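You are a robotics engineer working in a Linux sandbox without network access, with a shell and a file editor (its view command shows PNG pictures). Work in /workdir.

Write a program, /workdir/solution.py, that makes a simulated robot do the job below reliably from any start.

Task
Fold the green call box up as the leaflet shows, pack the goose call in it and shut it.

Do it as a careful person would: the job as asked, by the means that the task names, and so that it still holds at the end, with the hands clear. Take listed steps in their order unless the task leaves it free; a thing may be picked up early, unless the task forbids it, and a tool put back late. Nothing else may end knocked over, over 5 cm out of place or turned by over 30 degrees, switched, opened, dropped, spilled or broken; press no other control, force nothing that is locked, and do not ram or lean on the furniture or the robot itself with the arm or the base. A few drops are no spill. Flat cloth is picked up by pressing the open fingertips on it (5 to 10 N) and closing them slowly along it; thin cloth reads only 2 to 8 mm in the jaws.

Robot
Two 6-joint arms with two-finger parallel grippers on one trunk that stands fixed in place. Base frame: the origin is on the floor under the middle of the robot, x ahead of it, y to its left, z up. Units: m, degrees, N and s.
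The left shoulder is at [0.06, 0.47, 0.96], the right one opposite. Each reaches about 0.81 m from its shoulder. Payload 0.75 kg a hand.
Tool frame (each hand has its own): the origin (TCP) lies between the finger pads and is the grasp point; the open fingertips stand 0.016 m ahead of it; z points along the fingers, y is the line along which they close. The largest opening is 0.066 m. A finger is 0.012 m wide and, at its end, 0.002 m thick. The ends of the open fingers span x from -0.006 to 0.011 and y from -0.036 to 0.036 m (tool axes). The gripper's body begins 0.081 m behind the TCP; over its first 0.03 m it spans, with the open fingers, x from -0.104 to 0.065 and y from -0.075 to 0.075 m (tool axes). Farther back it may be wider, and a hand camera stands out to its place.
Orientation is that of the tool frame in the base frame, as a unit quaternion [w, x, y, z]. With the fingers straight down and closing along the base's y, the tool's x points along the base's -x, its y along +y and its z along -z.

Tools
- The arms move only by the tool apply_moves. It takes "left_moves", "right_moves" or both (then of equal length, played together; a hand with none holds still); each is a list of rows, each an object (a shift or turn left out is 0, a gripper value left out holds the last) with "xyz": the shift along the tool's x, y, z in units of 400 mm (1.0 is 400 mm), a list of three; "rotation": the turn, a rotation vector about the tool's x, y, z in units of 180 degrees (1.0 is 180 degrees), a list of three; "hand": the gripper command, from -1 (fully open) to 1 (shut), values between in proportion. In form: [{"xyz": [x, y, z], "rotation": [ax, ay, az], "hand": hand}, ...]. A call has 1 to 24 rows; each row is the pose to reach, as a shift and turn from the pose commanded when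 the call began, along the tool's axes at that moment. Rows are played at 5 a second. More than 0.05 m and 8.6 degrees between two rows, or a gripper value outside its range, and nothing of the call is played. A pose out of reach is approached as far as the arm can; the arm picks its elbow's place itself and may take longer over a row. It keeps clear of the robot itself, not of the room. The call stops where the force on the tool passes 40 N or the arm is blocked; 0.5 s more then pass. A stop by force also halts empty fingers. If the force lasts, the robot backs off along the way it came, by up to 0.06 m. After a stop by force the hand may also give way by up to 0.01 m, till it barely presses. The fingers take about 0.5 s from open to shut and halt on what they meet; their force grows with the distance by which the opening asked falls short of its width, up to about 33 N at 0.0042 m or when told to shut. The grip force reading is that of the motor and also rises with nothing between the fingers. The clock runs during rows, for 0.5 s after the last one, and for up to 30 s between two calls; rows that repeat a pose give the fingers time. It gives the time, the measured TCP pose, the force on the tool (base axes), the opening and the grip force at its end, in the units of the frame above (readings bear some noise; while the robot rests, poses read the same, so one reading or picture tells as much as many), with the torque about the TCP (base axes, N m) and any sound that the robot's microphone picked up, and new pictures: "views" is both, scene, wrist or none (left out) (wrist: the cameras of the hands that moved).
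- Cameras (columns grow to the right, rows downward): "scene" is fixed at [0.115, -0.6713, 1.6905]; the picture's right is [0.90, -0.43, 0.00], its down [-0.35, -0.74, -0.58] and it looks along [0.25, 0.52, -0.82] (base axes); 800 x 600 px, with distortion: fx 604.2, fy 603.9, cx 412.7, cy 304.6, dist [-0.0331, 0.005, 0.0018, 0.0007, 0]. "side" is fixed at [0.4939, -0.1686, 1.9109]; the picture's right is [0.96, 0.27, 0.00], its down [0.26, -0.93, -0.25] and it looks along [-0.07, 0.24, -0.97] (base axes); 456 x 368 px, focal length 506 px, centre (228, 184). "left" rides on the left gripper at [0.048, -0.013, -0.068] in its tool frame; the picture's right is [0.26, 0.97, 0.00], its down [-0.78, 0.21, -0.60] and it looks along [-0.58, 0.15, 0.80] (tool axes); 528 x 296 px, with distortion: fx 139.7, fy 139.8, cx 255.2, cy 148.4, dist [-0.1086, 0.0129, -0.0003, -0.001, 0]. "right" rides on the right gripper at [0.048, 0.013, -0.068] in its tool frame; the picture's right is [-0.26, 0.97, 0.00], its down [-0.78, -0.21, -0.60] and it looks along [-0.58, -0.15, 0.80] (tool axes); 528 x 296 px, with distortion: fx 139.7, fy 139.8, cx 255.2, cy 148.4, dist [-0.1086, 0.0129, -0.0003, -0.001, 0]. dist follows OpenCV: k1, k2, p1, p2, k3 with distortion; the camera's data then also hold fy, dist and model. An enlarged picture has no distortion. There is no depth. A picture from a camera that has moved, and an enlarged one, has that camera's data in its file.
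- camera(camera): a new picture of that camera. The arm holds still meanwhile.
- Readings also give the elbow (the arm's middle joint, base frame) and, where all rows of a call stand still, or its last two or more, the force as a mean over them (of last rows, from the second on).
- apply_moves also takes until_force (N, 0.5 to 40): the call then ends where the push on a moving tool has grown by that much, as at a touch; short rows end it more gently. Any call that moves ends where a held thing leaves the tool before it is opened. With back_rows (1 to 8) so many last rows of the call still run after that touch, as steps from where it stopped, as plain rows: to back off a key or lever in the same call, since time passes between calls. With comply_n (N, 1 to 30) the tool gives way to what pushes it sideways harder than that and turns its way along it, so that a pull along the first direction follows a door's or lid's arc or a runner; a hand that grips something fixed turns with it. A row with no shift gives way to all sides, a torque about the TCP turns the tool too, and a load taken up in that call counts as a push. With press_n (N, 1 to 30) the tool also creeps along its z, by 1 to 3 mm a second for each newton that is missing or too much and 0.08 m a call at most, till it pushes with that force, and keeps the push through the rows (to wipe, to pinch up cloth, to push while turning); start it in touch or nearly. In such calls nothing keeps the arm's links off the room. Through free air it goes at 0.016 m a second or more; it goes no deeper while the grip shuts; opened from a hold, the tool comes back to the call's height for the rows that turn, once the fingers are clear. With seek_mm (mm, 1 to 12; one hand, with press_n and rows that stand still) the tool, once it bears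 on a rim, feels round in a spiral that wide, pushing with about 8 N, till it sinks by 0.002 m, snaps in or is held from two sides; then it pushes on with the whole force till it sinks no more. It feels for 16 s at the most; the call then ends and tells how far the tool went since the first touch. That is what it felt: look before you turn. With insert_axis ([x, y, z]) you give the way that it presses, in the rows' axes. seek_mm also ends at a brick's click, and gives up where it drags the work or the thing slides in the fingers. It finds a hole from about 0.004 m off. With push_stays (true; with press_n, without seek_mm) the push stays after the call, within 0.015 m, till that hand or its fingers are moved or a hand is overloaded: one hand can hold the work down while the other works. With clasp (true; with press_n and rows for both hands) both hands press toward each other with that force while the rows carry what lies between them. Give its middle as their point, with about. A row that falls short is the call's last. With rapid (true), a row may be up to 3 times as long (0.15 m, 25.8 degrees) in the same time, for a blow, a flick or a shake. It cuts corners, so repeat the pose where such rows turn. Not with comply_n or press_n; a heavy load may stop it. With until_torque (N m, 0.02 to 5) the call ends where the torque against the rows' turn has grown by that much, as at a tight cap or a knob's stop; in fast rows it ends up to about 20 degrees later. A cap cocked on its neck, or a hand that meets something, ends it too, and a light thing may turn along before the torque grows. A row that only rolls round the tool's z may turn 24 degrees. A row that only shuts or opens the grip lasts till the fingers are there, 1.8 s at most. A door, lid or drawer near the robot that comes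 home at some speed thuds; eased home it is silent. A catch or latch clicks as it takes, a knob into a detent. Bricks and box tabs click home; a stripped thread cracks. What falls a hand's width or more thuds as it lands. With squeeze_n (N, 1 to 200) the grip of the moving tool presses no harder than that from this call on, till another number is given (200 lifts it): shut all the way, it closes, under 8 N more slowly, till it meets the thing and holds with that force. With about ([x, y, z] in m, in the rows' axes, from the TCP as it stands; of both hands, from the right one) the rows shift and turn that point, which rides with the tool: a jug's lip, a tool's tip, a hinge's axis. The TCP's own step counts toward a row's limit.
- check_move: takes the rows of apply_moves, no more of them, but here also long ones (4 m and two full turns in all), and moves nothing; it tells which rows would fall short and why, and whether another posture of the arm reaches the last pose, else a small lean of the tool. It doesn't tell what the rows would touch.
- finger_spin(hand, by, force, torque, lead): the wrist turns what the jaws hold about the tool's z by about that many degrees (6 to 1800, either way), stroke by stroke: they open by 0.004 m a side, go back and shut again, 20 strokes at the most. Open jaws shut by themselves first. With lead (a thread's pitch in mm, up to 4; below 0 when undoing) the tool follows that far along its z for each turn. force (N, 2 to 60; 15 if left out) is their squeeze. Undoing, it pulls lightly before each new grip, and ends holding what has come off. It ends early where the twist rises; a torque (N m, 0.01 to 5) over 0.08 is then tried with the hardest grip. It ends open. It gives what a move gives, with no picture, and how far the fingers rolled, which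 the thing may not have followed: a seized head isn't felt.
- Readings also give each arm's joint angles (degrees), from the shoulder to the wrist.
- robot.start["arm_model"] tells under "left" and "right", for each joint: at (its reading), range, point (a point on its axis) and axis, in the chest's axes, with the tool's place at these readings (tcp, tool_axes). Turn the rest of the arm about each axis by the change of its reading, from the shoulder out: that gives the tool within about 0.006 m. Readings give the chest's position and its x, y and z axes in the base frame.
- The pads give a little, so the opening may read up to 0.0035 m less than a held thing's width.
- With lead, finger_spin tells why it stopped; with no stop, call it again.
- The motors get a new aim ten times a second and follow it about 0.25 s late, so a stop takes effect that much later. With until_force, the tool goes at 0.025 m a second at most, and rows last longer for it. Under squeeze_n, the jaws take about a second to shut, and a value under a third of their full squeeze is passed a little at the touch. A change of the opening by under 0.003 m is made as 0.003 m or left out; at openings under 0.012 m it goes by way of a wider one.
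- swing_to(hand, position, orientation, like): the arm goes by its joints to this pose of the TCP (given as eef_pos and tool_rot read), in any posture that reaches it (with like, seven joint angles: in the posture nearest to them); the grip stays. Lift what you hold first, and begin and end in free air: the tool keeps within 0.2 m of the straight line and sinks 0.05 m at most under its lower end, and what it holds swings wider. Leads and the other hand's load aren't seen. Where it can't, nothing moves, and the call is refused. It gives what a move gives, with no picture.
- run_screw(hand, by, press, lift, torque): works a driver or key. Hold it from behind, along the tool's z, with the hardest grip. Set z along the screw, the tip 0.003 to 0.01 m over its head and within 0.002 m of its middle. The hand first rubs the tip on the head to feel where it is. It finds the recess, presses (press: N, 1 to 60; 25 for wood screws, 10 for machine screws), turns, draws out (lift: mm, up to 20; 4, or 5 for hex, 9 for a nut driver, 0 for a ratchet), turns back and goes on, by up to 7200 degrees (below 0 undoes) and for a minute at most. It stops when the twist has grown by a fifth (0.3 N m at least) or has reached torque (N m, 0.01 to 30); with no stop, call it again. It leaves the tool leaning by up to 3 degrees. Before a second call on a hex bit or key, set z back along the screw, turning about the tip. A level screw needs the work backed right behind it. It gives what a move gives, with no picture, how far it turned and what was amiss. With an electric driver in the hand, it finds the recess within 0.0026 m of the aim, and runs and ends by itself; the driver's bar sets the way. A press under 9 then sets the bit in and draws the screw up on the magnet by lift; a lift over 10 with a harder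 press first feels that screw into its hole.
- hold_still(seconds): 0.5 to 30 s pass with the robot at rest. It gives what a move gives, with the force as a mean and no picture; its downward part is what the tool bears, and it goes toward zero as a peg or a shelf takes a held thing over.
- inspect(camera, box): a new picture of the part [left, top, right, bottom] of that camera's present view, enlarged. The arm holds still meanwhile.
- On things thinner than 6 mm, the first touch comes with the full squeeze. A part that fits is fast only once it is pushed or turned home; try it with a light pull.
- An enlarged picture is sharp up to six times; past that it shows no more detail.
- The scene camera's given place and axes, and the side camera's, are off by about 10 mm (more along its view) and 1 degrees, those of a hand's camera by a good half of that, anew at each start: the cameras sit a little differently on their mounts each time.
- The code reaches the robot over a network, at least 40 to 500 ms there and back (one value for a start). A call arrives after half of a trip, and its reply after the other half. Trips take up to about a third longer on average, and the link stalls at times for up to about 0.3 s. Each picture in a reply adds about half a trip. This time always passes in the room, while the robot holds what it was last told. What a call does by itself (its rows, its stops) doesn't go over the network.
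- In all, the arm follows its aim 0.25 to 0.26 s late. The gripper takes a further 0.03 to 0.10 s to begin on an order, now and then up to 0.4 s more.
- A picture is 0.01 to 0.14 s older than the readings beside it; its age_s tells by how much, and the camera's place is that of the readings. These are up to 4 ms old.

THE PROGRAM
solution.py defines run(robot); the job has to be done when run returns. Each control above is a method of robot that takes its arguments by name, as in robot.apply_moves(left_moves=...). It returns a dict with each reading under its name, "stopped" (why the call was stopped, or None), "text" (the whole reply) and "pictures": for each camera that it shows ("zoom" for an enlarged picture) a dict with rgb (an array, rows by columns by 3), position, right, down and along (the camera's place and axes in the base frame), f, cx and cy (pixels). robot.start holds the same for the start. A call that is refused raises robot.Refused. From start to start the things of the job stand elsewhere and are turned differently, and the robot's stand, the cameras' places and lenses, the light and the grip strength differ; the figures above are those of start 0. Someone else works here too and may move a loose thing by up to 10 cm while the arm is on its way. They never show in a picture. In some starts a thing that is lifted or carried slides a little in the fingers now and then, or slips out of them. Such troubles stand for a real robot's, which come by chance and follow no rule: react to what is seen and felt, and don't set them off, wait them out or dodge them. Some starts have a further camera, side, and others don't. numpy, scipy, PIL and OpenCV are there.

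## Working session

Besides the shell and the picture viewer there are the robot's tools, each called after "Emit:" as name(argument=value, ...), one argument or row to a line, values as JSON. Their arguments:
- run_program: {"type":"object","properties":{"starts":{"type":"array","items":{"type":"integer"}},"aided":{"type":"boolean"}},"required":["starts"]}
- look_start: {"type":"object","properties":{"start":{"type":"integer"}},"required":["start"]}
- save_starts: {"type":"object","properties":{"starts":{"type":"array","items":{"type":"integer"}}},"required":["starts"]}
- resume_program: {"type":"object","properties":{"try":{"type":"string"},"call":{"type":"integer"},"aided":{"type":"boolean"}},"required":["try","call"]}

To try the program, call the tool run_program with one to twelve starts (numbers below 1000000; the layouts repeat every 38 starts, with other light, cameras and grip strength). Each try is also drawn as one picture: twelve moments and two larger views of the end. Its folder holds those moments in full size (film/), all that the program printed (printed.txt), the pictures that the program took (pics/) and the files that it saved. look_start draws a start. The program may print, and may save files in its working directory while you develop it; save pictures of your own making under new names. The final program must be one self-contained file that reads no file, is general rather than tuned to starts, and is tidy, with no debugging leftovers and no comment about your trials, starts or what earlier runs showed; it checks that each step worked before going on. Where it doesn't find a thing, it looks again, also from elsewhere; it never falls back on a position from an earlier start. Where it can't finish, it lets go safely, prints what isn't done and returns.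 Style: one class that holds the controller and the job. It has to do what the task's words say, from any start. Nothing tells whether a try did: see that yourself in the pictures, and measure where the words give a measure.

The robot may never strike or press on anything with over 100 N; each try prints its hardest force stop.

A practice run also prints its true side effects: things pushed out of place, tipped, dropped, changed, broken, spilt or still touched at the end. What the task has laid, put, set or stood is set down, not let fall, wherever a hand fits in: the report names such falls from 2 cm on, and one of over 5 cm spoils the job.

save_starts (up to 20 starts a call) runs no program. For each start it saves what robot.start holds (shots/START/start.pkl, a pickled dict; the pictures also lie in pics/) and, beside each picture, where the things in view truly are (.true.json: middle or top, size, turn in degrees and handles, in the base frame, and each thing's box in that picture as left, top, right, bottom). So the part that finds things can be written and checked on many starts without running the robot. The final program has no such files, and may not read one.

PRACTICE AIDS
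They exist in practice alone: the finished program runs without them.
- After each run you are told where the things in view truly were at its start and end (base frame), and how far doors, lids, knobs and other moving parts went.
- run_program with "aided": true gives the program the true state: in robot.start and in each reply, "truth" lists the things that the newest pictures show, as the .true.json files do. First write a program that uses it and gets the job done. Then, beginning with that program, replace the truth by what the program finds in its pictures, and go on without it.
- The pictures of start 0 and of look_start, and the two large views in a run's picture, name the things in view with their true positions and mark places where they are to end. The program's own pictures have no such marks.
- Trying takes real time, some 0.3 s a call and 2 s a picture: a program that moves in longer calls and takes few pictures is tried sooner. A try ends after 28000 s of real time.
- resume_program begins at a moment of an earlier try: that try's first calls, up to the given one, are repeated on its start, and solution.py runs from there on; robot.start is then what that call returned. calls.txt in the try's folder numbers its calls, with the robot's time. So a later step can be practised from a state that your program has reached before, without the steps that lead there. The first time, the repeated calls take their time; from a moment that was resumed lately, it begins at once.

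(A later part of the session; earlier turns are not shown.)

```bash
cd /workdir && cat src/b_card.py src/d_look.py
```

```text
def both_ways(half):
    return half + [(u, -v) for u, v in half[::-1]]


def blank():
    """The panels of the flat blank, parents first: parent, a point on the crease, the way it folds up from, outline."""
    ear = [(54, 95), (110, 95), (108.5, 117), (95.5, 141.8), (54, 141.8)]
    flap = [(212.1, 82), (244, 82), (252.5, 80.3), (259.6, 75.6), (264.3, 68.5), (266, 60)]
    wing = [(114.5, 86.9), (116, 93), (120.5, 104), (128, 115), (141, 127), (156.5, 138.3), (187, 138.3), (204.5, 86.9)]
    panels = {'base': (None, None, None, both_ways([(-51.5, 98.3), (51.5, 98.3)])),
              'front': ('base', (-51.5, 0), (-1, 0), both_ways([(-102, 0), (-105, 7), (-112, 10), (-112, 95), (-51.5, 95)])),
              'back': ('base', (51.5, 0), (1, 0), both_ways([(51.5, 95), (112.6, 95)])),
              'lid': ('back', (112.6, 0), (1, 0), both_ways([(112.6, 86.9), (212.1, 86.9)])),
              'flap': ('lid', (212.1, 0), (1, 0), both_ways(flap))}
    for hand, s in SIDE.items():
        for name, parent, v, outline in (
                ('front ear', 'front', 95, [(-u, v) for u, v in ear]), ('back ear', 'back', 95, ear),
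                ('outer', 'base', 98.3, [(-52.7, 98.3), (-52.7, 159.3), (52.7, 159.3), (52.7, 98.3)]),
                ('top', hand + ' outer', 159.3, [(-48.5, 159.3), (-48.3, 166.1), (48.3, 166.1), (48.5, 159.3)]),
                ('inner', hand + ' top', 166.1, [(-48.3, 166.1), (-45.6, 224.3), (-10, 224.3), (-9, 227.9), (9, 227.9),
                                                 (10, 224.3), (45.6, 224.3), (48.3, 166.1)]),
                ('wing', 'lid', 86.9, wing)):
            panels[hand + ' ' + name] = (parent, (0, s * v), (0, s), [(u, s * v) for u, v in outline])
    return panels


def rim(outline):
    """Points 6 mm apart round an outline, the direction of the outline at each, and whether it is a corner."""
    points = []
    for a, b in zip(np.array(outline, float), np.roll(outline, -1, axis=0)):
        count = int(np.ceil(np.linalg.norm(b - a) / 6))
        points += [[*(a + (b - a) * k / count), 0, *unit(b - a), 0, k == 0] for k in range(count)]
    return np.array(points)


PANELS = blank()
RIMS = [rim(outline) for *_, outline in PANELS.values()]
RIM, OWNER = np.vstack(RIMS), np.repeat(np.arange(len(RIMS)), [len(r) for r in RIMS])
OUTLINE = RIM[:, :2]
EARS, WINGS = ([name for name in PANELS if name.endswith(kind)] for kind in ('ear', 'wing'))
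# A state of the box: the place and turn of its base, and the angle of every crease.
FLAT = dict.fromkeys(['x', 'y', 'z', 'yaw', 'pitch', 'roll', *list(PANELS)[1:]], 0.0)
AFLOAT = dict(x=30, y=30, z=30, yaw=8, pitch=6, roll=6)  # how far the box may seem off to an uncalibrated camera
GAZES = ((0, 55, 0, 240), (-80, 50, 0, 220), (-60, 25, -25, 240), (0, 20, -30, 200), (60, 25, -20, 240), (80, 40, 10, 220),
         (0, 30, 22, 260), (0, 15, 0, 150))


def placement(box):
    return np.array([box['x'], box['y'], box['z']]), rz(box['yaw']) @ ry(box['pitch']) @ rx(box['roll'])


def folded(box):
    """The rim points of all panels in a state: their places in the card's middle plane, directions and normals."""
    p, R = placement(box)
    frames = {'base': (p + 1.5 * R[:, 2], R)}
    for name, (parent, crease, way, _) in list(PANELS.items())[1:]:
        (p, R), crease = frames[parent], np.array([*crease, 0])
        turned = R @ (ry(-way[0] * box[name]) if way[0] else rx(way[1] * box[name]))
        frames[name] = (p + (R - turned) @ crease, turned)
    p, R = (np.array(part)[OWNER] for part in zip(*frames.values()))
    return p + np.einsum('nij,nj->ni', R, RIM[:, :3]), np.einsum('nij,nj->ni', R, RIM[:, 3:6]), R[:, :, 2]


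PINS = [(u, s * v) for u, v in ((80, 115), (-80, 115), (20, 135), (15, 190), (170, 110), (175, 65), (238, 45),
                                (-85, 65), (80, 65)) for s in (1, -1)]
DECK = 250  # the fingertips keep this far ahead of the robot
FLAT_PLACE, WORK_PLACE, LID_PLACE = (np.array([*place, TABLE]) for place in ((335, 50), (385, 0), (358, 18)))
PARK = np.array([580, -265, TABLE + 16])  # where the call waits
FRONT, BACK, WALL, LID = -1, 1, 61.0, 99.5
LOCKED_SIDE = {'outer': 90, 'top': 94, 'inner': 86, 'front ear': 90, 'back ear': 90}


def moment(angle):
    """The moment (N mm) of a long crease that is bent this far for the first time."""
    return 480 * np.radians(min(angle, 14 + 0.43 * (angle - 14)))


def along(end, angle):
    """The direction up the front or back wall, and its inward normal, when it is folded by an angle."""
    return np.array([end * cosd(angle), 0, sind(angle)]), np.array([-end * sind(angle), 0, cosd(angle)])


def on_wall(end, radius, angle, v=0.0):
    """A place on the outer face of the front or back wall."""
    up, inward = along(end, angle)
    return [end * 51.5, v, 1.5] + radius * up - 1.5 * inward


def across(angle):
    """The direction along a panel of the side flap that has turned by an angle, and its inward normal."""
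    return np.array([0, cosd(angle), sind(angle)]), np.array([0, -sind(angle), cosd(angle)])


def on_inner_wall(outer, inner, radius):
    """A place on the face of the inner wall that lay on the table, when the two walls have turned by these angles."""
    crease = [0, 98.3, 1.5] + WALL * across(outer)[0] + 6.8 * across((outer + inner) / 2)[0]
    return crease + radius * across(inner)[0] - 1.5 * across(inner)[1]


def on_lid(lid, length, inside=0.0, v=0.0):
    """A place this far up the lid and inside its middle plane, when the lid is shut by an angle."""
    up, inward = along(BACK, 90 + lid)
    return [51.5, v, 1.5 + WALL] + length * up + inside * inward


def on_flap(lid, flap, radius):
    """A place on the outer face of the tuck flap."""
    up, inward = along(BACK, 90 + lid + flap)
    return on_lid(lid, LID) + radius * up - 1.5 * inward

    # ---------------------------------------------------------------- the cameras

    def view(self, camera):
        """A new picture, placed where the calibration says that the camera is."""
        view = view_of(self.call('camera', camera=camera)['pictures'][camera])
        p, R = mounted(camera, self.mount[camera], self.joints(camera) + self.offset[camera] if camera in HANDS else None)
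        return view._replace(p=p, R=R)

    def gaze(self, hand, target, roll=0, out=35, back=0, distance=220):
        """The pose in which a hand, and so its camera, points at a place on the table."""
        mirror = np.diag([1.0, SIDE[hand], 1.0])
        R = mirror @ aim(roll, out, back) @ mirror
        return Pose(np.r_[target[:2], TABLE] - distance * R[:, 2], R, OPEN, np.zeros(3))

    def find_blank(self):
        """Search the whole table for the flat blank."""
        for out, back, distance in ((30, -10, 330), (45, -20, 350), (20, 0, 330)):
            self.travel(**{h: self.gaze(h, (370, 50 + 110 * SIDE[h]), 0, out, back, distance) for h in HANDS})
            views = [self.view(camera) for camera in self.mount]
            for first in views:
                box = search([first], {**FLAT, 'x': 350, 'y': 60, 'z': TABLE}, 260, 180)
                fits = [fit([view], search([view], box, 70, 8), AFLOAT) for view in views]
                seen = [state for state, agreed in fits if agreed > 0.8]
                if len(seen) >= 2:
                    return {**box, **{name: np.median([state[name] for state in seen]) for name in 'xy'}}
        raise Trouble('the flat blank is not to be seen')

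    def calibrate(self):
        """Learn the joints' offsets and the cameras' places from many views of the flat blank."""
        def shoot(camera):
            view = self.view(camera)
            seen, agreed = fit([view], search([view], box, 60, 8), AFLOAT)
            if agreed > 0.8:
                shots.append((camera, self.joints(camera) if camera in HANDS else None, view, edges(view, seen, 2)))

        for hand in HANDS:
            self.take_over(hand)
        box, shots = self.find_blank(), []
        middle = placement(box)[0] + rz(box['yaw']) @ [60, 0, 0]
        for hand in HANDS:
            target = np.clip(middle[0], 340, 400), SIDE[hand] * np.clip(SIDE[hand] * middle[1], -40, 150)
            self.travel(**{OTHER[hand]: aside(OTHER[hand])})
            for gaze in GAZES:
                self.travel(**{hand: self.gaze(hand, target, *gaze)})
                shoot(hand)
        self.travel(right=aside('right'))
        for camera in self.mount.keys() - HANDS:
            shoot(camera)
        views = {h: [view for camera, _, view, _ in shots if camera == h] for h in HANDS}
        if min(map(len, views.values())) < 4:
            return
        self.mount.update({h: on_fingers(views[h], self.mount[h]) for h in HANDS})
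        box, offset, mount, spread = adjust(box, shots, self.offset, self.mount)
        self.calibrated = spread < 2
        if self.calibrated:
            self.box, self.offset = box, offset
            self.mount = {camera: mount[camera] for camera, *_ in shots}
            self.goal = {h: self.pose(h) for h in HANDS}

    def survey(self, out, back, distance):
        """Pictures from all cameras, with both hands held off to the sides and aimed at the box."""
        points = folded(self.box)[0]
        middle = (points.min(axis=0) + points.max(axis=0)) / 2
        target = np.clip(middle[:2], (330, -60), (430, 160))
        self.travel(**{h: self.gaze(h, target + (0, 25 * SIDE[h]), 0, out, back, distance) for h in HANDS})
        return [self.view(camera) for camera in self.mount]

    def look(self, **unsure):
        """Find the box again, and the angles of its creases: those named may be so far from what is expected."""
        self.box.update(self.known)
        loose = {'x': 12, 'y': 12, 'yaw': 5, **{name: 4 for name in list(PANELS)[1:] if name not in self.known}, **unsure}
        fits = []
        for stand in ((45, -5, 300), (55, -20, 320), (38, 8, 340)):
            views = self.survey(*stand)
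            for span, turn in ((30, 12), (130, 40)):
                box = settle(views, search(views, self.box, span, turn), {n: a for n, a in loose.items() if a > 4})
                fits.append(fit(views, box, {name: min(a, 20) for name, a in loose.items()}))
                box, agreed = max(fits, key=lambda found: found[1])
                if agreed > 0.7 - 0.03 * (len(fits) - 1):
                    self.box = box
                    return
        raise Trouble('the box is not to be seen in a shape that is known')
```

```bash
cd /workdir && cat src/e_fold.py src/f_sides.py
```

```text
    # ---------------------------------------------------------------- turning the flat blank

    def pin(self, hand, origin, yaw, place, height, push=(0, 0, 0)):
        """The shut fingertips over a place of the blank, when that lies at this origin and yaw."""
        p = origin + rz(yaw) @ [*place, height]
        R = ry(np.clip((340 - p[0]) / 10, -15, 10)) @ rx(-18 * SIDE[hand]) @ DOWN
        return Pose(p - R @ [2.5, 0, 16], R, 0.0, np.asarray(push, float))

    def drag(self, origin, yaw):
        """Slide the blank toward an origin and yaw under one fingertip of each hand, as far as one stroke goes."""
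        def extent(angle):
            return (OUTLINE @ rz(angle)[0, :2]).max()

        limit = max(560, self.origin[0] + extent(self.yaw) - 20)
        path = [(self.origin, self.yaw)]
        for t in np.linspace(0, 1, 21)[1:]:
            o, a = self.origin + t * (origin - self.origin), self.yaw + t * (yaw - self.yaw)
            path.append((np.r_[max(min(o[0], limit - extent(a)), min(path[-1][0][0] + 15, 270)), o[1:]], a))

        def strokes(hand, place):
            for i, (o, a) in enumerate(path):
                pose = self.pin(hand, o, a, place, 3)
                wrist = pose.p - WRIST * pose.R[:, 2] - SHOULDER[hand]
                if pose.p[0] < DECK or not 250 < np.linalg.norm(wrist) < 575:
                    return i
            return len(path)

        def merit(pair):
            count = min(reach[h][place] for h, place in zip(HANDS, pair))
            apart = [rz(a)[:2, :2] @ np.subtract(*pair) for _, a in path[:count]]
            count = next((i for i, d in enumerate(apart) if d[1] < 60 or np.hypot(*d) < 220), count)
            return count, np.hypot(*np.subtract(*pair))

        reach = {h: {place: strokes(h, place) for place in PINS} for h in HANDS}
        pair = max(((a, b) for a in PINS for b in PINS), key=merit)
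        path, places = path[:merit(pair)[0]], dict(zip(HANDS, pair))
        if len(path) < 2:
            raise Trouble('the blank lies where the hands cannot turn it')
        self.travel(**{h: self.pin(h, *path[0], places[h], 70) for h in HANDS})
        self.move(**{h: [self.pin(h, *path[0], places[h], 12)] for h in HANDS})
        routes = {}
        for h in HANDS:
            track = [self.pin(h, *stage, places[h], 3, (0, 0, -8)) for stage in path]
            routes[h] = [blend(self.goal[h], track[0], 0.7), track[0], track[0]]
            for a, b in zip(track, track[1:]):
                routes[h].append(b._replace(push=b.push + 3.5 * unit(b.p - a.p + 1e-9)))
            routes[h] += [track[-1], self.pin(h, *path[-1], places[h], 15), self.pin(h, *path[-1], places[h], 80)]
        self.move(step=25, **routes)
        self.expect(*path[-1])

    def lay_blank(self):
        """Bring the blank to where both hands can work on it, with its lid to the left."""
        for _ in range(8):
            if abs(wrap(self.yaw - 95)) < 6 and np.linalg.norm(self.origin - FLAT_PLACE) < 25:
                return
            self.drag(FLAT_PLACE, 95)
            self.look()
        raise Trouble('the blank does not follow the fingers')

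    # ---------------------------------------------------------------- the front and back walls

    def blade(self, end, point, gap, lean=45, push=(0, 0, 0)):
        """The lower fingertip of the hand that works at this end of the box, leaning away from it."""
        return self.tip('left' if end == BACK else 'right', point, aim(-90 * end, 0, lean * end), gap, 1, push)

    def hold_base(self, end, height=6, force=0, u=None):
        """Both fingertips of the hand that works at this end, spread over the base or over another place `u`."""
        return self.tip('left' if end == BACK else 'right', (u or 15 * end, -22 * end, height), aim(0, 0, 35 * end), 60,
                        push=(0, 0, -force))

    def pry_front(self, clear, low):
        """Raise the edge of the flat front wall by friction alone, until its crease takes a set.

        The fingertip is too blunt to slide under, and it jams on the table. So it is set down `clear` of the edge,
        and the soft waist joint swings it against the edge while it is slowly eased off the table.
        """
        def raised(angle):
            up, normal = along(FRONT, angle)
            return self.blade(FRONT, on_wall(FRONT, WALL - 0.5, angle, 32) + 0.4 * normal - [0, 0, low], 36, 15,
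                              min(20 * angle, 290 + 2.4 * angle) / WALL * normal - 20 * up)

        def swung(short, up, push=0, down=0):
            R = rz(-np.degrees(short / inward))
            return Pose(SHOULDER['right'] + R @ reach + [0, 0, up], R @ raised(0).R, 36,
                        push * unit(lever * inward) - [0, 0, down])

        reach = raised(0).p - SHOULDER['right']
        lever = np.cross([0, 0, 1], reach)
        inward = lever @ rz(self.yaw)[:, 0]
        self.travel(right=swung(15, 60), left=self.hold_base(BACK, 60))
        self.move(step=20, right=[swung(clear, 7 + low)], left=[self.hold_base(BACK, 15)])
        self.move(step=2, right=[swung(clear, 0, 0, 3)], left=[self.hold_base(BACK, force=14)])
        first, *rest = map(raised, (2.8, 3.8, 5.2, 6.6, *np.linspace(8.5, 38, 16)))
        route = [blend(swung(clear, 0, 2, 3), swung(0, 0, 3, 3), t) for t in (0.3, 0.6)]
        self.move(step=12, right=route + [blend(swung(0, 0, 3, 3), first, t) for t in np.linspace(0, 1, 20)])
        self.move(step=12, firm=True, right=rest)
        self.move(step=12, right=[raised(19)._replace(push=np.zeros(3)), swung(22, 20)])
        self.move(right=[swung(30, 90)], left=[self.hold_base(BACK, 12), self.hold_base(BACK, 90)])

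    def lift_lid(self):
        """Press the sprung front wall flat, which tips the far end up, and give the lid's crease a set from below."""
        def stick(u, w):
            return self.blade(BACK, (u, 0, w), 0, 40)

        on_front, on_back = (partial(self.hold_base, FRONT, u=u) for u in (-92, 78))
        self.travel(right=on_front(60), left=stick(300, 60))
        self.move(step=10, right=[on_front(6, 6)], left=[stick(295, 12)])
        self.move(step=15, left=[stick(240, 12)])
        self.move(step=20, right=[on_front(55), on_back(60)])
        self.move(step=8, right=[on_back(15), on_back(6, 12)])
        self.move(step=15, left=[stick(236, 40), stick(222, 84), stick(222, 84), stick(245, 45), stick(300, 30)])
        self.move(left=[stick(300, 90)], right=[on_back(12), self.hold_base(FRONT, 90)])

    def height(self, panel):
        return folded(self.box)[0][OWNER == list(PANELS).index(panel), 2].max() - TABLE

    def loosen(self):
        """Give the front wall and the lid enough of a set for a finger to get under them."""
        for count, clear in enumerate((5, 7, 4, 9) * 4):
            self.lay_blank()
            if self.height('front') < 17:
                self.pry_front(clear, count / 3)
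            elif self.height('flap') < 14:
                self.lift_lid()
            else:
                return
            self.look(front=25, back=6, lid=12, flap=6)
        raise Trouble('no fingertip gets under the blank')

    def bend(self, end, angle, radius, gap=0, lean=50, share=1.0):
        """A fingertip on the front or back wall, with a share of the force that first bends it so far."""
        return self.blade(end, on_wall(end, radius, angle, -22 * end), gap, lean,
                          along(end, angle)[1] * share * moment(angle) / radius)

    def fold_front(self):
        """Get under the front wall and overbend it. The finger stays on it, which holds the box down."""
        self.travel(right=self.blade(FRONT, (-135, 22, 70), 50, 50), left=self.hold_base(BACK, 70))
        self.move(step=20, right=[self.blade(FRONT, (-125, 22, 14), 50, 50)], left=[self.hold_base(BACK, 15)])
        self.move(step=4, right=[self.blade(FRONT, (u, 22, 5), 50, 50) for u in (-118, -102)],
                  left=[self.hold_base(BACK, force=10)])
        self.move(step=10, right=[self.blade(FRONT, on_wall(FRONT, WALL, a, 22) + [9, 0, -7.5], 55 - a / 3, 55 - a / 3,
                                             along(FRONT, a)[1] * moment(a) / WALL) for a in (23, 31)])
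        for angles in ((40, 50, 60), (70, 80, 90), (100, 110, 120), (128, 134, 140)):
            self.move(right=[self.bend(FRONT, a, 44, 25, min(40 + a / 10, 52)) for a in angles])
        if not self.bears('right'):
            raise Snag('the finger missed the front wall')
        self.move(right=[self.bend(FRONT, 140, 44, 0, 52)], left=[self.hold_base(BACK, 12), self.shifted('left', (60, 0, 90))])

    def fold_back(self):
        """Raise the lid out of the way, reach under it to the back wall and bend that in."""
        def finger(u, w, gap=OPEN):
            return self.blade(BACK, (u, 0, w), gap) if gap else self.blade(BACK, (u, -22, w), 0, 50)

        def lid(angle):
            up, inward = along(BACK, 1.66 * angle)
            return self.blade(BACK, on_wall(BACK, WALL, angle) + 92 * up, OPEN, 45, inward * moment(angle) / 150)

        self.travel(left=finger(285, 70))
        self.move(step=15, left=[finger(285, 14)])
        self.move(step=6, left=[finger(278, 5), finger(252, 5)])
        self.move(step=15, left=[finger(238, 60), *map(lid, (25, 32, 40, 48, 56, 64))])
        self.move(step=25, left=[*map(lid, (52, 40, 30)), finger(235, 150), finger(240, 100, 0), finger(235, 25, 0)])
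        self.move(step=15, left=[finger(110, 25, 0)])
        self.move(left=[self.bend(BACK, a, 53) for a in (*range(50, 125, 10), 128, 135)])

    def set_walls(self):
        """Let the front wall rise, overbend the back wall in its turn and let that rise too: both then stand square."""
        def front(angle, radius):
            return self.bend(FRONT, angle, radius, 0, 52, max(0, angle - 90) / 60)

        def back(angle, force):
            return self.bend(BACK, angle, 53)._replace(push=force * rz(self.yaw) @ [-0.25, 0, -1])

        self.wait(15)
        self.move(right=[front(*stage) for stage in ((132, 44), (122, 42), (110, 38), (98, 34), (86, 30))],
                  left=[blend(self.goal['left'], back(136, 10), t) for t in np.linspace(0.2, 1, 5)])
        self.move(left=[back(141, 12), back(145, 14), back(149, 16)])
        self.wait(25)
        self.move(left=[back(a, max(0, a - 90) / 5.5) for a in range(145, 60, -10)])
        self.move(left=[self.shifted('left', (60, 0, 20))], right=[self.shifted('right', (-50, 0, 30))])
        self.box.update({'front': 88, 'back': 88, 'lid': -6, **dict.fromkeys(EARS, -16)})

    def fold_walls(self):
        self.look()
        self.loosen()
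        self.fold_front()
        self.fold_back()
        self.set_walls()

    def walls_stand(self):
        self.look(front=80, back=80, lid=20, **dict.fromkeys(EARS, 20))
        return self.box['front'] > 72 and self.box['back'] > 68

    # ---------------------------------------------------------------- the ears and the side walls

    def pinch(self, height, gap, v=30):
        """The right hand astride the front wall."""
        return self.tip('right', (-51.5, v, height), aim(90), gap)

    def turn_box(self):
        """Take the box by its front wall and slide it round, so that each hand faces one of its sides."""
        self.travel(right=self.pinch(100, 44))
        self.move(step=15, right=[self.pinch(28, 44), self.pinch(28, 0), self.pinch(28, 0)])
        (first, start), route = (self.origin, self.yaw), []
        for t in np.linspace(0, 1, 17)[1:]:
            self.expect(first + t**2 * (WORK_PLACE - first), (1 - t) * start)
            route.append(self.pinch(28, 0))
        self.move(right=route)
        self.move(step=15, right=[self.pinch(28, 0), self.pinch(28, 30), self.pinch(100, 30)])

    def box_placed(self):
        self.look()
        return np.linalg.norm(self.origin - WORK_PLACE) < 20 and abs(wrap(self.yaw)) < 6

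    def press_base(self, hand, v=15):
        """Hold the box down with the shut fingertips on its base."""
        def stick(height, force=0):
            return self.tip(hand, (-8, v, height), aim(180, 5, -9), push=(0, 0, -force))

        self.travel(**{hand: stick(110)})
        self.move(step=25, **{hand: [stick(14)]})
        self.move(step=4, **{hand: [stick(3, 12)]})

    def fold_ear(self, hand, end):
        def stick(angle, share=1.0, clear=0):
            up, inward = np.array([-end * sind(angle), cosd(angle), 0]), np.array([-end * cosd(angle), -sind(angle), 0])
            R = rz(end * 14 * max(0, angle - 60) / 95) @ aim(-90, 52)
            return self.tip(hand, [end * 53, 95, 15] + 32 * up - (3.5 + clear) * inward, R,
                            push=inward * share * 0.28 * moment(max(angle, 0)) / 32)

        start = stick(-25, clear=26)
        self.move(**{hand: [start._replace(p=start.p + rz(self.yaw) @ [0, 45 * SIDE[hand], 10]), start]})
        for angles in ((0, 20, 40, 60), (80, 100, 120), (135, 147, 156)):
            self.move(step=8, **{hand: [stick(a) for a in angles]})
        self.wait(10)
        self.move(step=8, **{hand: [stick(a, max(0, a - 90) / 70) for a in (140, 120, 100, 80)]})
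        self.move(**{hand: [self.shifted(hand, (0, 75, 12))]})

    def fold_ears(self, hand):
        self.travel(**{hand: self.tip(hand, (70, 190, 80), aim(-90, 52))})
        self.press_base(OTHER[hand])
        for end in (BACK, FRONT):
            self.fold_ear(hand, end)
        self.box.update({'front': 72, 'back': 69, hand + ' front ear': 103, hand + ' back ear': 96})
        self.move(**{hand: [self.shifted(hand, (0, 0, 90))], OTHER[hand]: [self.shifted(OTHER[hand], (0, 0, 110))]})

    def ears_in(self, hand):
        self.look(front=15, back=15, **{hand + ' front ear': 100, hand + ' back ear': 100})
        return min(self.box[hand + ' front ear'], self.box[hand + ' back ear']) > 75

    def laid_across(self, hand, u, v, w, force=0, lean=62):
        """The shut fingers laid across the top of a side wall."""
        return self.tip(hand, (u, v, w), aim(0, lean), push=(0, 0, -force))

    def grip_front(self, hand, height, gap, force=0, tilt=0, v=40, ahead=0):
        """A hand astride the front wall, out of the other hand's way; `tilt` raises the box's far side."""
        edge = np.array([0, 98.3, 0])
        return self.tip(hand, edge + rx(-tilt) @ ([-51.5 - ahead, v, height] - edge), aim(90, 0.55 * v + tilt), gap,
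                        push=(0, 0, -force))

    def hold_front(self, hand, origin, yaw, v=40):
        """Take the box by its front wall, slide it to a place and hold it down there."""
        if SIDE[hand] * self.origin[1] < -90:  # too far off for this hand
            self.hold_front(OTHER[hand], origin, yaw, v)
            self.let_go(OTHER[hand])
        grip = partial(self.grip_front, hand, v=v)
        self.travel(**{hand: grip(125, 50, ahead=30), OTHER[hand]: aside(OTHER[hand])})
        self.move(step=15, **{hand: [grip(80, 50), *(grip(33, gap) for gap in (50, 0, 0))]})
        if self.gap(hand) < 1:
            raise Snag('the fingers missed the front wall')
        self.expect(origin, yaw)
        self.move(step=10, turn=3, **{hand: [grip(35, 0), grip(33, 0, 10)]})

    def let_go(self, hand):
        stages = ((0, 0, 0), (0, 0, 30), (0, 45, 30), (-30, 90, 30))
        self.move(step=15, **{hand: [self.shifted(hand, (u, 0, w), gap) for u, w, gap in stages]})

    def raise_back(self):
        """Press the back wall upright by its right ear: where it sags, its left ear stands in the way of the side."""
        on_ear = partial(self.laid_across, 'right')
        self.travel(right=on_ear(-10, 125, 110), left=aside('left'))
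        self.move(right=[on_ear(24, 76, 72)])
        self.move(step=4, right=[on_ear(21, 76, 60, 3), on_ear(7, 76, 48, 6)])
        self.move(right=[on_ear(10, 76, 70), on_ear(-10, 125, 110)])

    def roll_side(self, hand):
        """Raise the outer wall and roll the inner wall over the ears: one finger backs the one, one leads the other."""
        other = OTHER[hand]

        def finger(point, lean, gap=0, push=(0, 0, 0), which=-1):
            return self.tip(hand, np.add(point, (3, 0, 0)), rx(-lean) @ aim(back=np.clip(lean, 0, 30) / 3 - 25), gap, which, push)

        def lead(*stages):
            self.move(step=12, **{hand: [finger(on_inner_wall(outer, inner, radius), lean, gap, 2 * across(inner)[1])
                                         for outer, inner, radius, lean, gap in stages]})

        def backing(outer, clear=3):
            up, inward = across(outer)
            return finger([0, 98.3, 1.5] + 42 * up - clear * inward, 56, OPEN, which=1)

        if self.box[hand + ' outer'] < 25:
            self.travel(**{hand: finger((0, 265, 70), 47)})
            self.move(step=15, turn=3, **{other: [self.grip_front(other, 33, 0, 2, 13)], hand: [finger((0, 255, 18), 47)]})
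            self.move(step=15, **{hand: [finger((0, 205, 18), 47)]})
            self.move(turn=3, **{other: [self.grip_front(other, 33, 0), self.grip_front(other, 33, 0, 10)]})
            lead((22, 30, 38, 50, 0), (35, 48, 38, 50, 0), (52, 75, 38, 50, 30), (65, 98, 38, 52, 62))
            lead((78, 118, 39, 54, 63), (90, 135, 40, 54, 63), (90, 165, 42, 35, 57))
        else:
            self.travel(**{hand: finger((0, 200, 50), 56, OPEN, which=1)})
            self.move(step=12, **{hand: [backing(70, 25), backing(70), backing(86)]})
            lead((90, 165, 42, 35, 57))
        lead((90, 185, 42, 22, 52), (90, 200, 42, 11, 47))
        lead((90, 225, 42, 0, 37), (90, 245, 42, -7, 26))
        self.box.update(front=89, back=87, **{hand + ' ' + name: angle for name, angle in LOCKED_SIDE.items()})

    def seat_tab(self, hand):
        """Pinch the rolled side shut, then slide down it with a light grip till the tab clicks into its slot.

        The tab drags over the base on its way, so the hand leans out while it closes: that lifts the inner wall.
        """
        def astride(height, gap=0, lean=0, force=0):
            return self.tip(hand, (4, 92, height), rx(-lean) @ aim(back=-25), gap, push=(0, 0, -force))

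        for _ in range(3):
            gaps = np.linspace(self.gap(hand), 8, 6)[1:]
            closing = [astride(28 + k / 2, gap, 2.5 * k - 5) for k, gap in enumerate(gaps)]
            self.move(squeeze_n=FULL_GRIP, **{hand: closing + [astride(30, 0, 4), astride(30, 0, 2)]})
            if self.gap(hand) < 11:
                self.move(squeeze_n=10, **{hand: [astride(29)] * 3})
                with suppress(Snag):
                    self.move(step=2, firm=True, again='left the tool', **{hand: [astride(27, 0, -1, 9), astride(16, 0, -3, 9)]})
                if 'click' in self.sounds:
                    break
            gap = self.gap(hand) + 5
            self.move(**{hand: [self.shifted(hand, (0, 0, 0), gap)] * 2 + [astride(27, gap, -7)]})
        gap = 30 if 'click' in self.sounds else OPEN
        self.move(step=15, squeeze_n=FULL_GRIP, **{hand: [astride(22, gap)] * 2 + [astride(120, gap)]})

    def press_side(self, hand):
        """Press on top of the rolled side, so that its tab is fully home."""
        self.move(**{hand: [self.laid_across(hand, -5, 82, 110), self.laid_across(hand, -5, 82, 74)]})
        for force in (8, 14):
            self.move(step=3, **{hand: [self.laid_across(hand, -5, 82, 65, force)] * 2})
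            if 'click' in self.sounds:
                break
        self.move(step=20, **{hand: [self.laid_across(hand, -5, 82, 80), self.laid_across(hand, -5, 110, 110)]})

    def lock_side(self, hand):
        if self.box[hand + ' outer'] < 78:
            self.sounds.clear()
            if hand == 'left':
                self.raise_back()
            self.hold_front(OTHER[hand], (400, 0), -11 * SIDE[hand])
            self.roll_side(hand)
            self.seat_tab(hand)
            self.let_go(OTHER[hand])
            if 'click' not in self.sounds:
                return
        self.press_side(hand)

    def side_locked(self, hand):
        clicked = 'click' in self.sounds
        self.look(front=15, back=15, **{hand + name: 70 for name in (' outer', ' top', ' inner')[:1 if clicked else 3]})
        if not clicked or self.box[hand + ' outer'] < 78:
            return False
        self.known.update(front=90, back=89, **{hand + ' ' + name: angle for name, angle in LOCKED_SIDE.items()})
        return True
```

```bash
cd /workdir && cat src/b_eyes.py; cat dev/sum.sh dev/mk.py dev/s9.py dev/w.py
```

```text
# A picture: the camera's place, axes and lens, and how green, light and orange each pixel is beside the table.
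View = namedtuple('View', 'p R lens green light orange')


def view_of(picture):
    rgb = cv2.GaussianBlur(np.asarray(picture['rgb'], np.float32), (0, 0), 0.6)
    least = rgb.min(axis=2)
    r, g, b = np.moveaxis(rgb / np.median(rgb[least >= np.percentile(least, 85)], axis=0), 2, 0)
    dist = picture.get('dist')
    lens = (picture['f'], picture.get('fy', picture['f']), picture['cx'] - 0.5, picture['cy'] - 0.5,
            *(np.zeros(5) if dist is None else dist))
    orange = np.minimum((r - b) / (r + 0.1) - 0.24, (r - g) / (r + 0.1) - 0.03)
    return View(1000 * np.array(picture['position']), np.column_stack([picture[k] for k in ('right', 'down', 'along')]),
                lens, g - 0.7 * r - 0.3 * b, (r + g + b) / 3, orange)


def project(view, points):
    """The pixels of points; those outside the lens's field land far off the picture."""
    fx, fy, cx, cy, k1, k2, p1, p2, k3 = view.lens
    x, y, z = np.moveaxis((points - view.p) @ view.R, -1, 0)
    z = np.maximum(z, np.hypot(x, y) / 4 + 1e-6)
    x, y = x / z, y / z
    r = x * x + y * y
    grow = 1 + r * (k1 + r * (k2 + r * k3)) if k2 > 0 else 1 + np.minimum(r, 1) * (k1 + np.minimum(r, 1) * k2)
    return np.stack([fx * (x * grow + 2 * p1 * x * y + p2 * (r + 2 * x * x)) + cx,
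                     fy * (y * grow + p1 * (r + 2 * y * y) + 2 * p2 * x * y) + cy], -1)


def outward(view, points, directions):
    """The pixels of points on an outline, and the outline's normals there."""
    pixels = project(view, points)
    way = project(view, points + directions) - pixels
    return pixels, way[:, ::-1] * [1, -1] / (np.linalg.norm(way, axis=1)[:, None] + 1e-9)


def sample(image, pixels, outside=0.0):
    return map_coordinates(image, [pixels[..., 1], pixels[..., 0]], order=1, cval=outside)


def evidence(view):
    """1 where a pixel shows card, -1 where it shows what lies behind, 0 where the dark robot may hide either."""
    return np.where(view.green > 0.1, 1, np.where(view.light > 0.45, -1, 0)).astype(np.float32)


def seen_side(view, points, normals):
    return points + 1.5 * normals * np.sign(((view.p - points) * normals).sum(axis=1))[:, None]


def silhouette(shape, pixels):
    mask = np.zeros(shape, np.uint8)
    for panel in range(len(RIMS)):
        cv2.fillPoly(mask, [np.round(16 * pixels[OWNER == panel]).astype(np.int32)], 1, shift=4)
    return mask


def search(views, box, span, turn):
    """The place and yaw, up to `span` and `turn` from those given, at which the box covers the most green."""
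    place, steps = placement(box)[0], np.arange(-span - 300, span + 301, 5.0)
    grid = place + np.stack(np.meshgrid(steps, steps, 0), -1)[:, :, 0]
    maps = [sample(evidence(view), project(view, grid)) for view in views]

    def match(yaw):
        points, score = folded({**box, 'yaw': yaw})[0], 0
        for view, seen in zip(views, maps):
            shadow = view.p + (points - view.p) * (view.p[2] - place[2]) / np.maximum(view.p[2] - points[:, 2:], 20)
            score += cv2.matchTemplate(seen, np.float32(silhouette((121, 121), (shadow - place)[:, :2] / 5 + 60)), cv2.TM_CCORR)
        _, best, _, at = cv2.minMaxLoc(score)
        return best, *(place[:2] + 5 * np.array(at) - span), wrap(yaw)

    _, x, y, yaw = max(map(match, box['yaw'] + np.arange(-turn, turn + 1, 4)))
    return {**box, 'x': x, 'y': y, 'yaw': yaw}


def overlap(views, maps, box):
    """How well the box's silhouette covers the green and keeps off the rest, as an area at the box (mm2)."""
    points, _, normals = folded(box)
    return sum(m[silhouette(m.shape, project(view, seen_side(view, points, normals))) > 0].sum()
               * (np.linalg.norm(placement(box)[0] - view.p) / view.lens[0])**2 for view, m in zip(views, maps))


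def settle(views, box, loose):
    """Vary the loose values one by one, each by up to its allowance, for the best overlap.

    No crease is tried past square, where its panel would vanish in the silhouette of the others.
    """
    maps = [evidence(view) for view in views]
    for share in (1, 0.3):
        for name, allowance in loose.items():
            most = max(box[name], 90) if name in PANELS else np.inf
            trials = [{**box, name: min(box[name] + share * allowance * t, most)} for t in np.linspace(-1, 1, 9)]
            scores = [overlap(views, maps, trial) for trial in trials] - 150 * np.abs(np.linspace(-1, 1, 9))
            box = trials[np.argmax(scores)]
    return box


def edges(view, box, reach):
    """Where the card's outline shows against something light, within `reach` pixels of where it is expected.

    Gives the rim points' numbers, the pixels found and the outline's normals there, and how many were looked for.
    """
    points, directions, normals = folded(box)
    points = seen_side(view, points, normals)
    pixels, out = outward(view, points, directions)
    mask = silhouette(view.green.shape, pixels).astype(np.float32)
    before, after = (sample(mask, pixels[:, None] + s * np.array([2, 3.5, 5])[:, None] * out[:, None], 0.5).mean(axis=1)
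                     for s in (-1, 1))
    chosen = np.flatnonzero((np.abs(before - after) > 0.9) & (RIM[:, 6] == 0))
    out, offsets = (out * np.sign(before - after)[:, None])[chosen], np.arange(-reach - 4, reach + 4.1, 0.5)
    lines = pixels[chosen, None] + offsets[:, None] * out[:, None]
    found, hidden = [], 0
    for i, n, green, light in zip(chosen, out, sample(view.green, lines, np.nan), sample(view.light, lines)):
        middle = len(offsets) // 2
        hidden += not (green[middle + 6] > 0.1 or light[middle + 6] > 0.45)
        fall = np.nan_to_num(green[5:-11] - green[11:-5]) * (light[14:-2] > 0.45) * (1 - 0.3 * np.abs(offsets[8:-8]) / reach)
        j = fall.argmax() + 8
        high, low = green[j - 8:j - 4].mean(), green[j + 5:j + 9].mean()
        if fall.max() > 0.06 and high - low > 0.09 and low < 0.08:
            share = np.clip((green[j - 5:j + 6] - low) / (high - low), -0.2, 1.2)
            found.append([i, *(pixels[i] + (offsets[j - 5] - 0.25 + 0.5 * share.sum()) * n), *n])
    found = np.array(found).reshape(-1, 5)
    return found[:, 0].astype(int), found[:, 1:3], found[:, 3:], len(chosen) - hidden


def fit(views, box, loose, reaches=(10, 6, 3, 2)):
    """Fit the loose values to the card's outline in all views; gives the state and the share of outline that agrees."""
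    names, allowance = list(loose), np.array(list(loose.values()), float)
    x = np.zeros(len(names))

    def state(x):
        return {**box, **{name: box[name] + change for name, change in zip(names, x * allowance)}}

    def misses(x):
        points, _, normals = folded(state(x))
        return np.concatenate([((project(view, seen_side(view, points[i], normals[i])) - pixels) * out).sum(axis=1)
                               for view, (i, pixels, out, _) in zip(views, found)])

    for reach in reaches:
        found = [edges(view, state(x), reach) for view in views]
        miss = misses(x)
        slope = np.column_stack([(misses(x + 0.001 * e) - miss) / 0.001 for e in np.eye(len(x))])
        step = np.zeros(len(x))
        for _ in range(8):
            weight = 1 / ((reach / 3)**2 + (miss + slope @ step)**2) / 3
            sureness = slope.T @ (weight[:, None] * slope) + np.eye(len(x))
            step = -np.linalg.solve(sureness, slope.T @ (weight * miss) + x)
        x = x + step
    agreed = (np.abs(misses(x)) < 1.5).sum() / max(30, sum(f[3] for f in found))
    return state(x), agreed


def calls_in(view):
    """Every orange patch of the call's size in a view, as its misfit, centre and heading."""
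    grid = np.stack(np.meshgrid(np.arange(120, 820, 2.0), np.arange(-620, 520, 2.0), TABLE + 16), -1)[:, :, 0]
    pixels, disc = project(view, grid), cv2.getStructuringElement(cv2.MORPH_ELLIPSE, (7, 7))
    light = sample(view.light, pixels)
    mask = cv2.morphologyEx(np.uint8((sample(view.orange, pixels) > 0) & (light > 0.13)), cv2.MORPH_CLOSE, disc)
    clear = (light > 0.3) | (sample(view.green, pixels) > 0.06)
    found = []
    for contour in cv2.findContours(mask, cv2.RETR_EXTERNAL, cv2.CHAIN_APPROX_SIMPLE)[0]:
        if not 400 < cv2.contourArea(contour) < 2500:
            continue
        patch = cv2.drawContours(np.zeros_like(mask), [contour], 0, 1, -1)
        points = grid[patch > 0]
        axes = np.linalg.eigh(np.cov(points[:, :2].T))[1]
        low, high = np.percentile(points[:, :2] @ axes, (0.5, 99.5), axis=0)
        centre = np.r_[axes @ (low + high) / 2, TABLE + 16]
        slant = np.abs((view.p - centre)[:2] @ axes) / (view.p - centre)[2]
        misfit = np.abs(high - low - [32 * np.hypot(1, slant[0]), 128 + 22 * slant[1]]).sum()
        around = cv2.dilate(patch, disc, iterations=2) > cv2.dilate(patch, disc)
        found.append((misfit + 60 * (1 - clear[around].mean()) + 5 * slant.sum(), centre,
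                      np.degrees(np.arctan2(axes[1, 1], axes[0, 1]))))
    return found


def mounted(camera, mount, joints):
    """The place and axes of a camera: a hand's camera rides on the tool."""
    tcp, tool = forward(camera, joints) if camera in HANDS else (np.zeros(3), np.eye(3))
    return tcp + tool @ mount[0], tool @ mount[1]


def on_fingers(views, mount):
    """The mount of a hand's camera, shifted so that the open fingers show where they do in all its views."""
    points, directions = np.moveaxis(np.array(
        [(start + t * np.array(way), -s * sense * np.array(way)) for s in (1, -1) for start, way, sense, steps in (
            ((-1.5, 33 * s, 16), (-0.338, 0.089 * s, -1), 1, range(3, 28, 2)),
            ((8.2, 35.1 * s, 16), (0.203, 0.428 * s, -1), -1, range(3, 28, 2)),
            ((0, 33 * s, 16), (1, 0, 0), -1, range(1, 6))) for t in steps]), 1, 0)
    view, light = views[0]._replace(p=mount[0], R=mount[1]), np.percentile([v.light for v in views], 80, axis=0)
    shifts = np.stack(np.meshgrid(*[np.arange(-30, 31, 2.0)] * 3), -1).reshape(-1, 3)
    pixels, out = project(view, points - shifts[:, None]), outward(view, points, directions)[1]
    contrast = sum(s * sample(np.clip(light, 0.3, 0.6), pixels + 3 * s * out, 0.45) for s in (1, -1))
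    view = view._replace(p=view.p + shifts[contrast.sum(axis=1).argmax()])
    for reach in (5, 3, 2):
        pixels, out = outward(view, points, directions)
        lines = pixels[:, None] + np.arange(-reach, reach + 0.1, 0.25)[:, None] * out[:, None]
        rise = sample(light, lines + out[:, None]) - sample(light, lines - out[:, None])
        found = lines[np.arange(len(lines)), rise.argmax(axis=1)]
        view = view._replace(p=least_squares(lambda p: ((project(view._replace(p=p), points) - found) * out).sum(axis=1),
                                             view.p, loss='soft_l1', f_scale=0.5).x)
    return view.p, view.R


def adjust(box, shots, offset, mount):
    """The blank's place, the joints' offsets and the cameras' mounts that best explain all shots of the blank.

    A hand's camera may only swivel about the fingertips. Also gives by how many pixels the worst shot is still off.
    """
    def moved(camera, d):
        (p, R), tips = mount[camera], np.array([2.5, 0, 16])
        if camera in HANDS:
            return tips + turn_by(0.4 * d[3:]) @ (p - tips) + 0.15 * d[:3], turn_by(0.4 * d[3:]) @ R
        return p + 12 * d[:3], turn_by(d[3:]) @ R

    def unpack(x):
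        return ({**box, 'x': box['x'] + 50 * x[0], 'y': box['y'] + 50 * x[1], 'yaw': box['yaw'] + 10 * x[2]},
                {h: offset[h] + 4 * d for h, d in zip(HANDS, x[3:15].reshape(2, 6))},
                {camera: moved(camera, d) for camera, d in zip(mount, x[15:].reshape(-1, 6))})

    def misses(x):
        blank, offsets, mounts = unpack(x)
        points, _, normals = folded(blank)
        for camera, q, view, (i, pixels, out, _) in shots:
            p, R = mounted(camera, mounts[camera], q + offsets[camera] if camera in HANDS else None)
            view = view._replace(p=p, R=R)
            yield ((project(view, seen_side(view, points[i], normals[i])) - pixels) * out).sum(axis=1)

    x = least_squares(lambda x: np.concatenate([*(m / 2 for m in misses(x)), x]), np.zeros(15 + 6 * len(mount)),
                      loss='soft_l1', ftol=1e-5).x
    return *unpack(x), max(np.median(np.abs(m)) for m in misses(x))
#!/bin/bash
# one line per step of each run of a batch
for r in runs/$1*; do echo "$r"; python3 - $r <<'P'
import sys,re
st={};line=[];shown={}
for l in open(sys.argv[1]+'/out.txt'):
    if l.startswith('#'):
        for k,v in re.findall(r' (\w+)=(\S+)',l.split('|',1)[1]): st[k]=v
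        n=l.split()[0]
        if 'stopped' in l: line.append(n+('SLIP' if 'left the tool' in l else 'stop'))
        if 'heard' in l: line.append(n+l.split('heard:')[1].split()[0])
        if 'out of reach' in l: line.append(n+'reach')
    elif l.startswith('=='):
        d=' '.join('%s=%s'%(k,v) for k,v in st.items() if shown.get(k,'0')!=v and (k in('box','call') or abs(int(v)-int(shown.get(k,0)))>3)); shown.update({k:v for k,v in st.items() if ' %s='%k in ' '+d})
        w=l.split(); print(' ',w[1],w[3],d,*line); line=[]
    elif l.startswith('  look'):
        m=re.match(r'  look (\S+) (\[.*?\]) (.*)',l); big={k:v for k,v in eval(m[3]).items() if abs(v[0]-v[1])>(22 if 'ear' in k else 9)}
        if float(m[1])<.9 or big: line.append('look%s%s'%(m[1],str(big).replace(' ','') if big else ''))
    elif not l.startswith(('offset','  seen')): line.append(l.strip()[:100])
print('  END',' '.join('%s=%s'%(k,v) for k,v in st.items() if shown.get(k,'0')!=v and (k in('box','call') or abs(int(v)-int(shown.get(k,0)))>3)),*line)
P
grep -h "Trouble\|Error\|Not done" $r/printed.txt | tail -1; done
import os,sys,pickle,base64,zlib,glob
# mk.py exp.py [run:mark ...]: solution.py = src + harness + experiment
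src=''.join(open(f).read() for f in sorted(glob.glob('src/*.py')) if 'z_' not in f)+open('dev/hook.py').read()
states=[]
for a in sys.argv[2:]:
    run,mark=a.split(':'); run=sorted(glob.glob('runs/'+run+'*'))[0]; n,d=pickle.load(open(run+'/marks.pkl','rb'))[mark][:2]
    m=pickle.load(open(run+'/marks.pkl','rb'))[mark]
    if len(m)>2: key=m[2]
    else:
        r=[l[3] for l in pickle.load(open(run+'/log.pkl','rb')) if l[0]<=n and 'left_eef_pos' in l[3]][-1]; key=[*r['left_eef_pos'],*r['right_eef_pos'],r['time']/1000]
    states.append((list(map(float,key)),mark,base64.b64encode(zlib.compress(d)).decode())); print('resume',run[5:],'call',n)
src+='STATES=%r\nUNTIL=%r\nFAILS=%d\n'%(states,os.environ.get('U'),int(os.environ.get('F',99)))
src+='NOSIDE=%s\n'%os.environ.get('NS',0)
open('solution.py','w').write(src+open('dev/'+sys.argv[1]).read())
NAMES='cal parked walls faced earsL earsR sideL sideR wingL wings flap packed shut'.split()
FITS=[]; _fit=fit
def fit(*a,**k): r=_fit(*a,**k); FITS.append(r[1]); return r
class Dev2(Dev):
    def look(c,**k):
        FITS.clear()
        try: BoxPacker.look(c,**k)
        except Trouble: say('  look 0.00 [] {}'); raise
        if DRY:
            if 'flap' in k and 'front' in k and c.box['back']<20: c.box.update(**({'lid':8} if c.box['front']>5 else {'front':25}))
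            return
        c.agreed=max(FITS)
        if not c.T: say('  look %.2f [] {}'%c.agreed); say('  SEEN',{n:round(a) for n,a in c.box.items() if k.get(n) or n in('x','y','yaw')}); return
        seen=dict(c.box); c.true_box(); true=dict(c.box); c.box=seen
        d={n:seen[n]-true[n] for n in seen}
        say('  look %.2f'%c.agreed,fmt([d['x'],d['y'],wrap(d['yaw'])],1),{n:(round(seen[n]),round(true[n])) for n in list(PANELS)[1:] if abs(d[n])>5})
        if np.hypot(d['x'],d['y'])>9: say('LOOKOFF%.0f'%np.hypot(d['x'],d['y']))
    def bears(c,h):
        say('  bears %.1f'%((c.pose(h).p-c.goal[h].p)@unit(c.goal[h].push))); return DRY or super().bears(h)
    def loosen(c): super().loosen(); c.mark('loose')
    def withdraw(c): say('WITHDRAW'); super().withdraw()
    def steps(c):
        S=super().steps(); c.names={id(s[1]):n for s,n in zip(S,NAMES)}
        return S[([None]+NAMES).index({'loose':'parked'}.get(MARK,MARK)):NAMES.index(UNTIL or 'shut')+1]
    def attempt(c,work,check):
        n=c.names[id(work)]; ok=super().attempt(work,check) or DRY
        if n=='cal': say('offset',*[fmt(c.offset[h],2) for h in HANDS]); c.off()
        if ok: c.mark(n)
        else:
            say('FAILED-'+n); c.mark('failed'+n); c.fails=getattr(c,'fails',0)+1
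            if c.fails>=FAILS: raise SystemError('enough')
        return ok
def run(robot):
    global FMIN; FMIN=16
    c=Dev2(robot)
    if NOSIDE and not STATE: c.mount.pop('side')
    try: c.run()
    except SystemError: pass
    finally: c.done()
def _tab(c,h):
    if DRY or not c.T: return
    o,t,i=(c.T.get('green call box %s %s'%(h,n),{'now':0})['now'] for n in('outer wall','wall top','inner wall')); say('  tab t%.0f i%.0f'%(t,i))
def _press(c,h): _tab(c,h); BoxPacker.press_side(c,h)
Dev2.press_side=_press
# w.py RUN function [count]: the log lines of the calls made inside a function
exec(open('/workdir/dev/lib.py').read())
run=sorted(glob.glob('runs/'+sys.argv[1]+'*'))[0]; L=pickle.load(open(run+'/log.pkl','rb')); lines={int(l.split()[0][1:]):l.strip() for l in open(run+'/out.txt') if l[0]=='#'}
out=[lines[l[0]][:200] for l in L if set(sys.argv[2].split(','))&set(l[6]['where']) and l[0] in lines]
print('\n'.join(out[:int(sys.argv[3])] if len(sys.argv)>3 else out))
```

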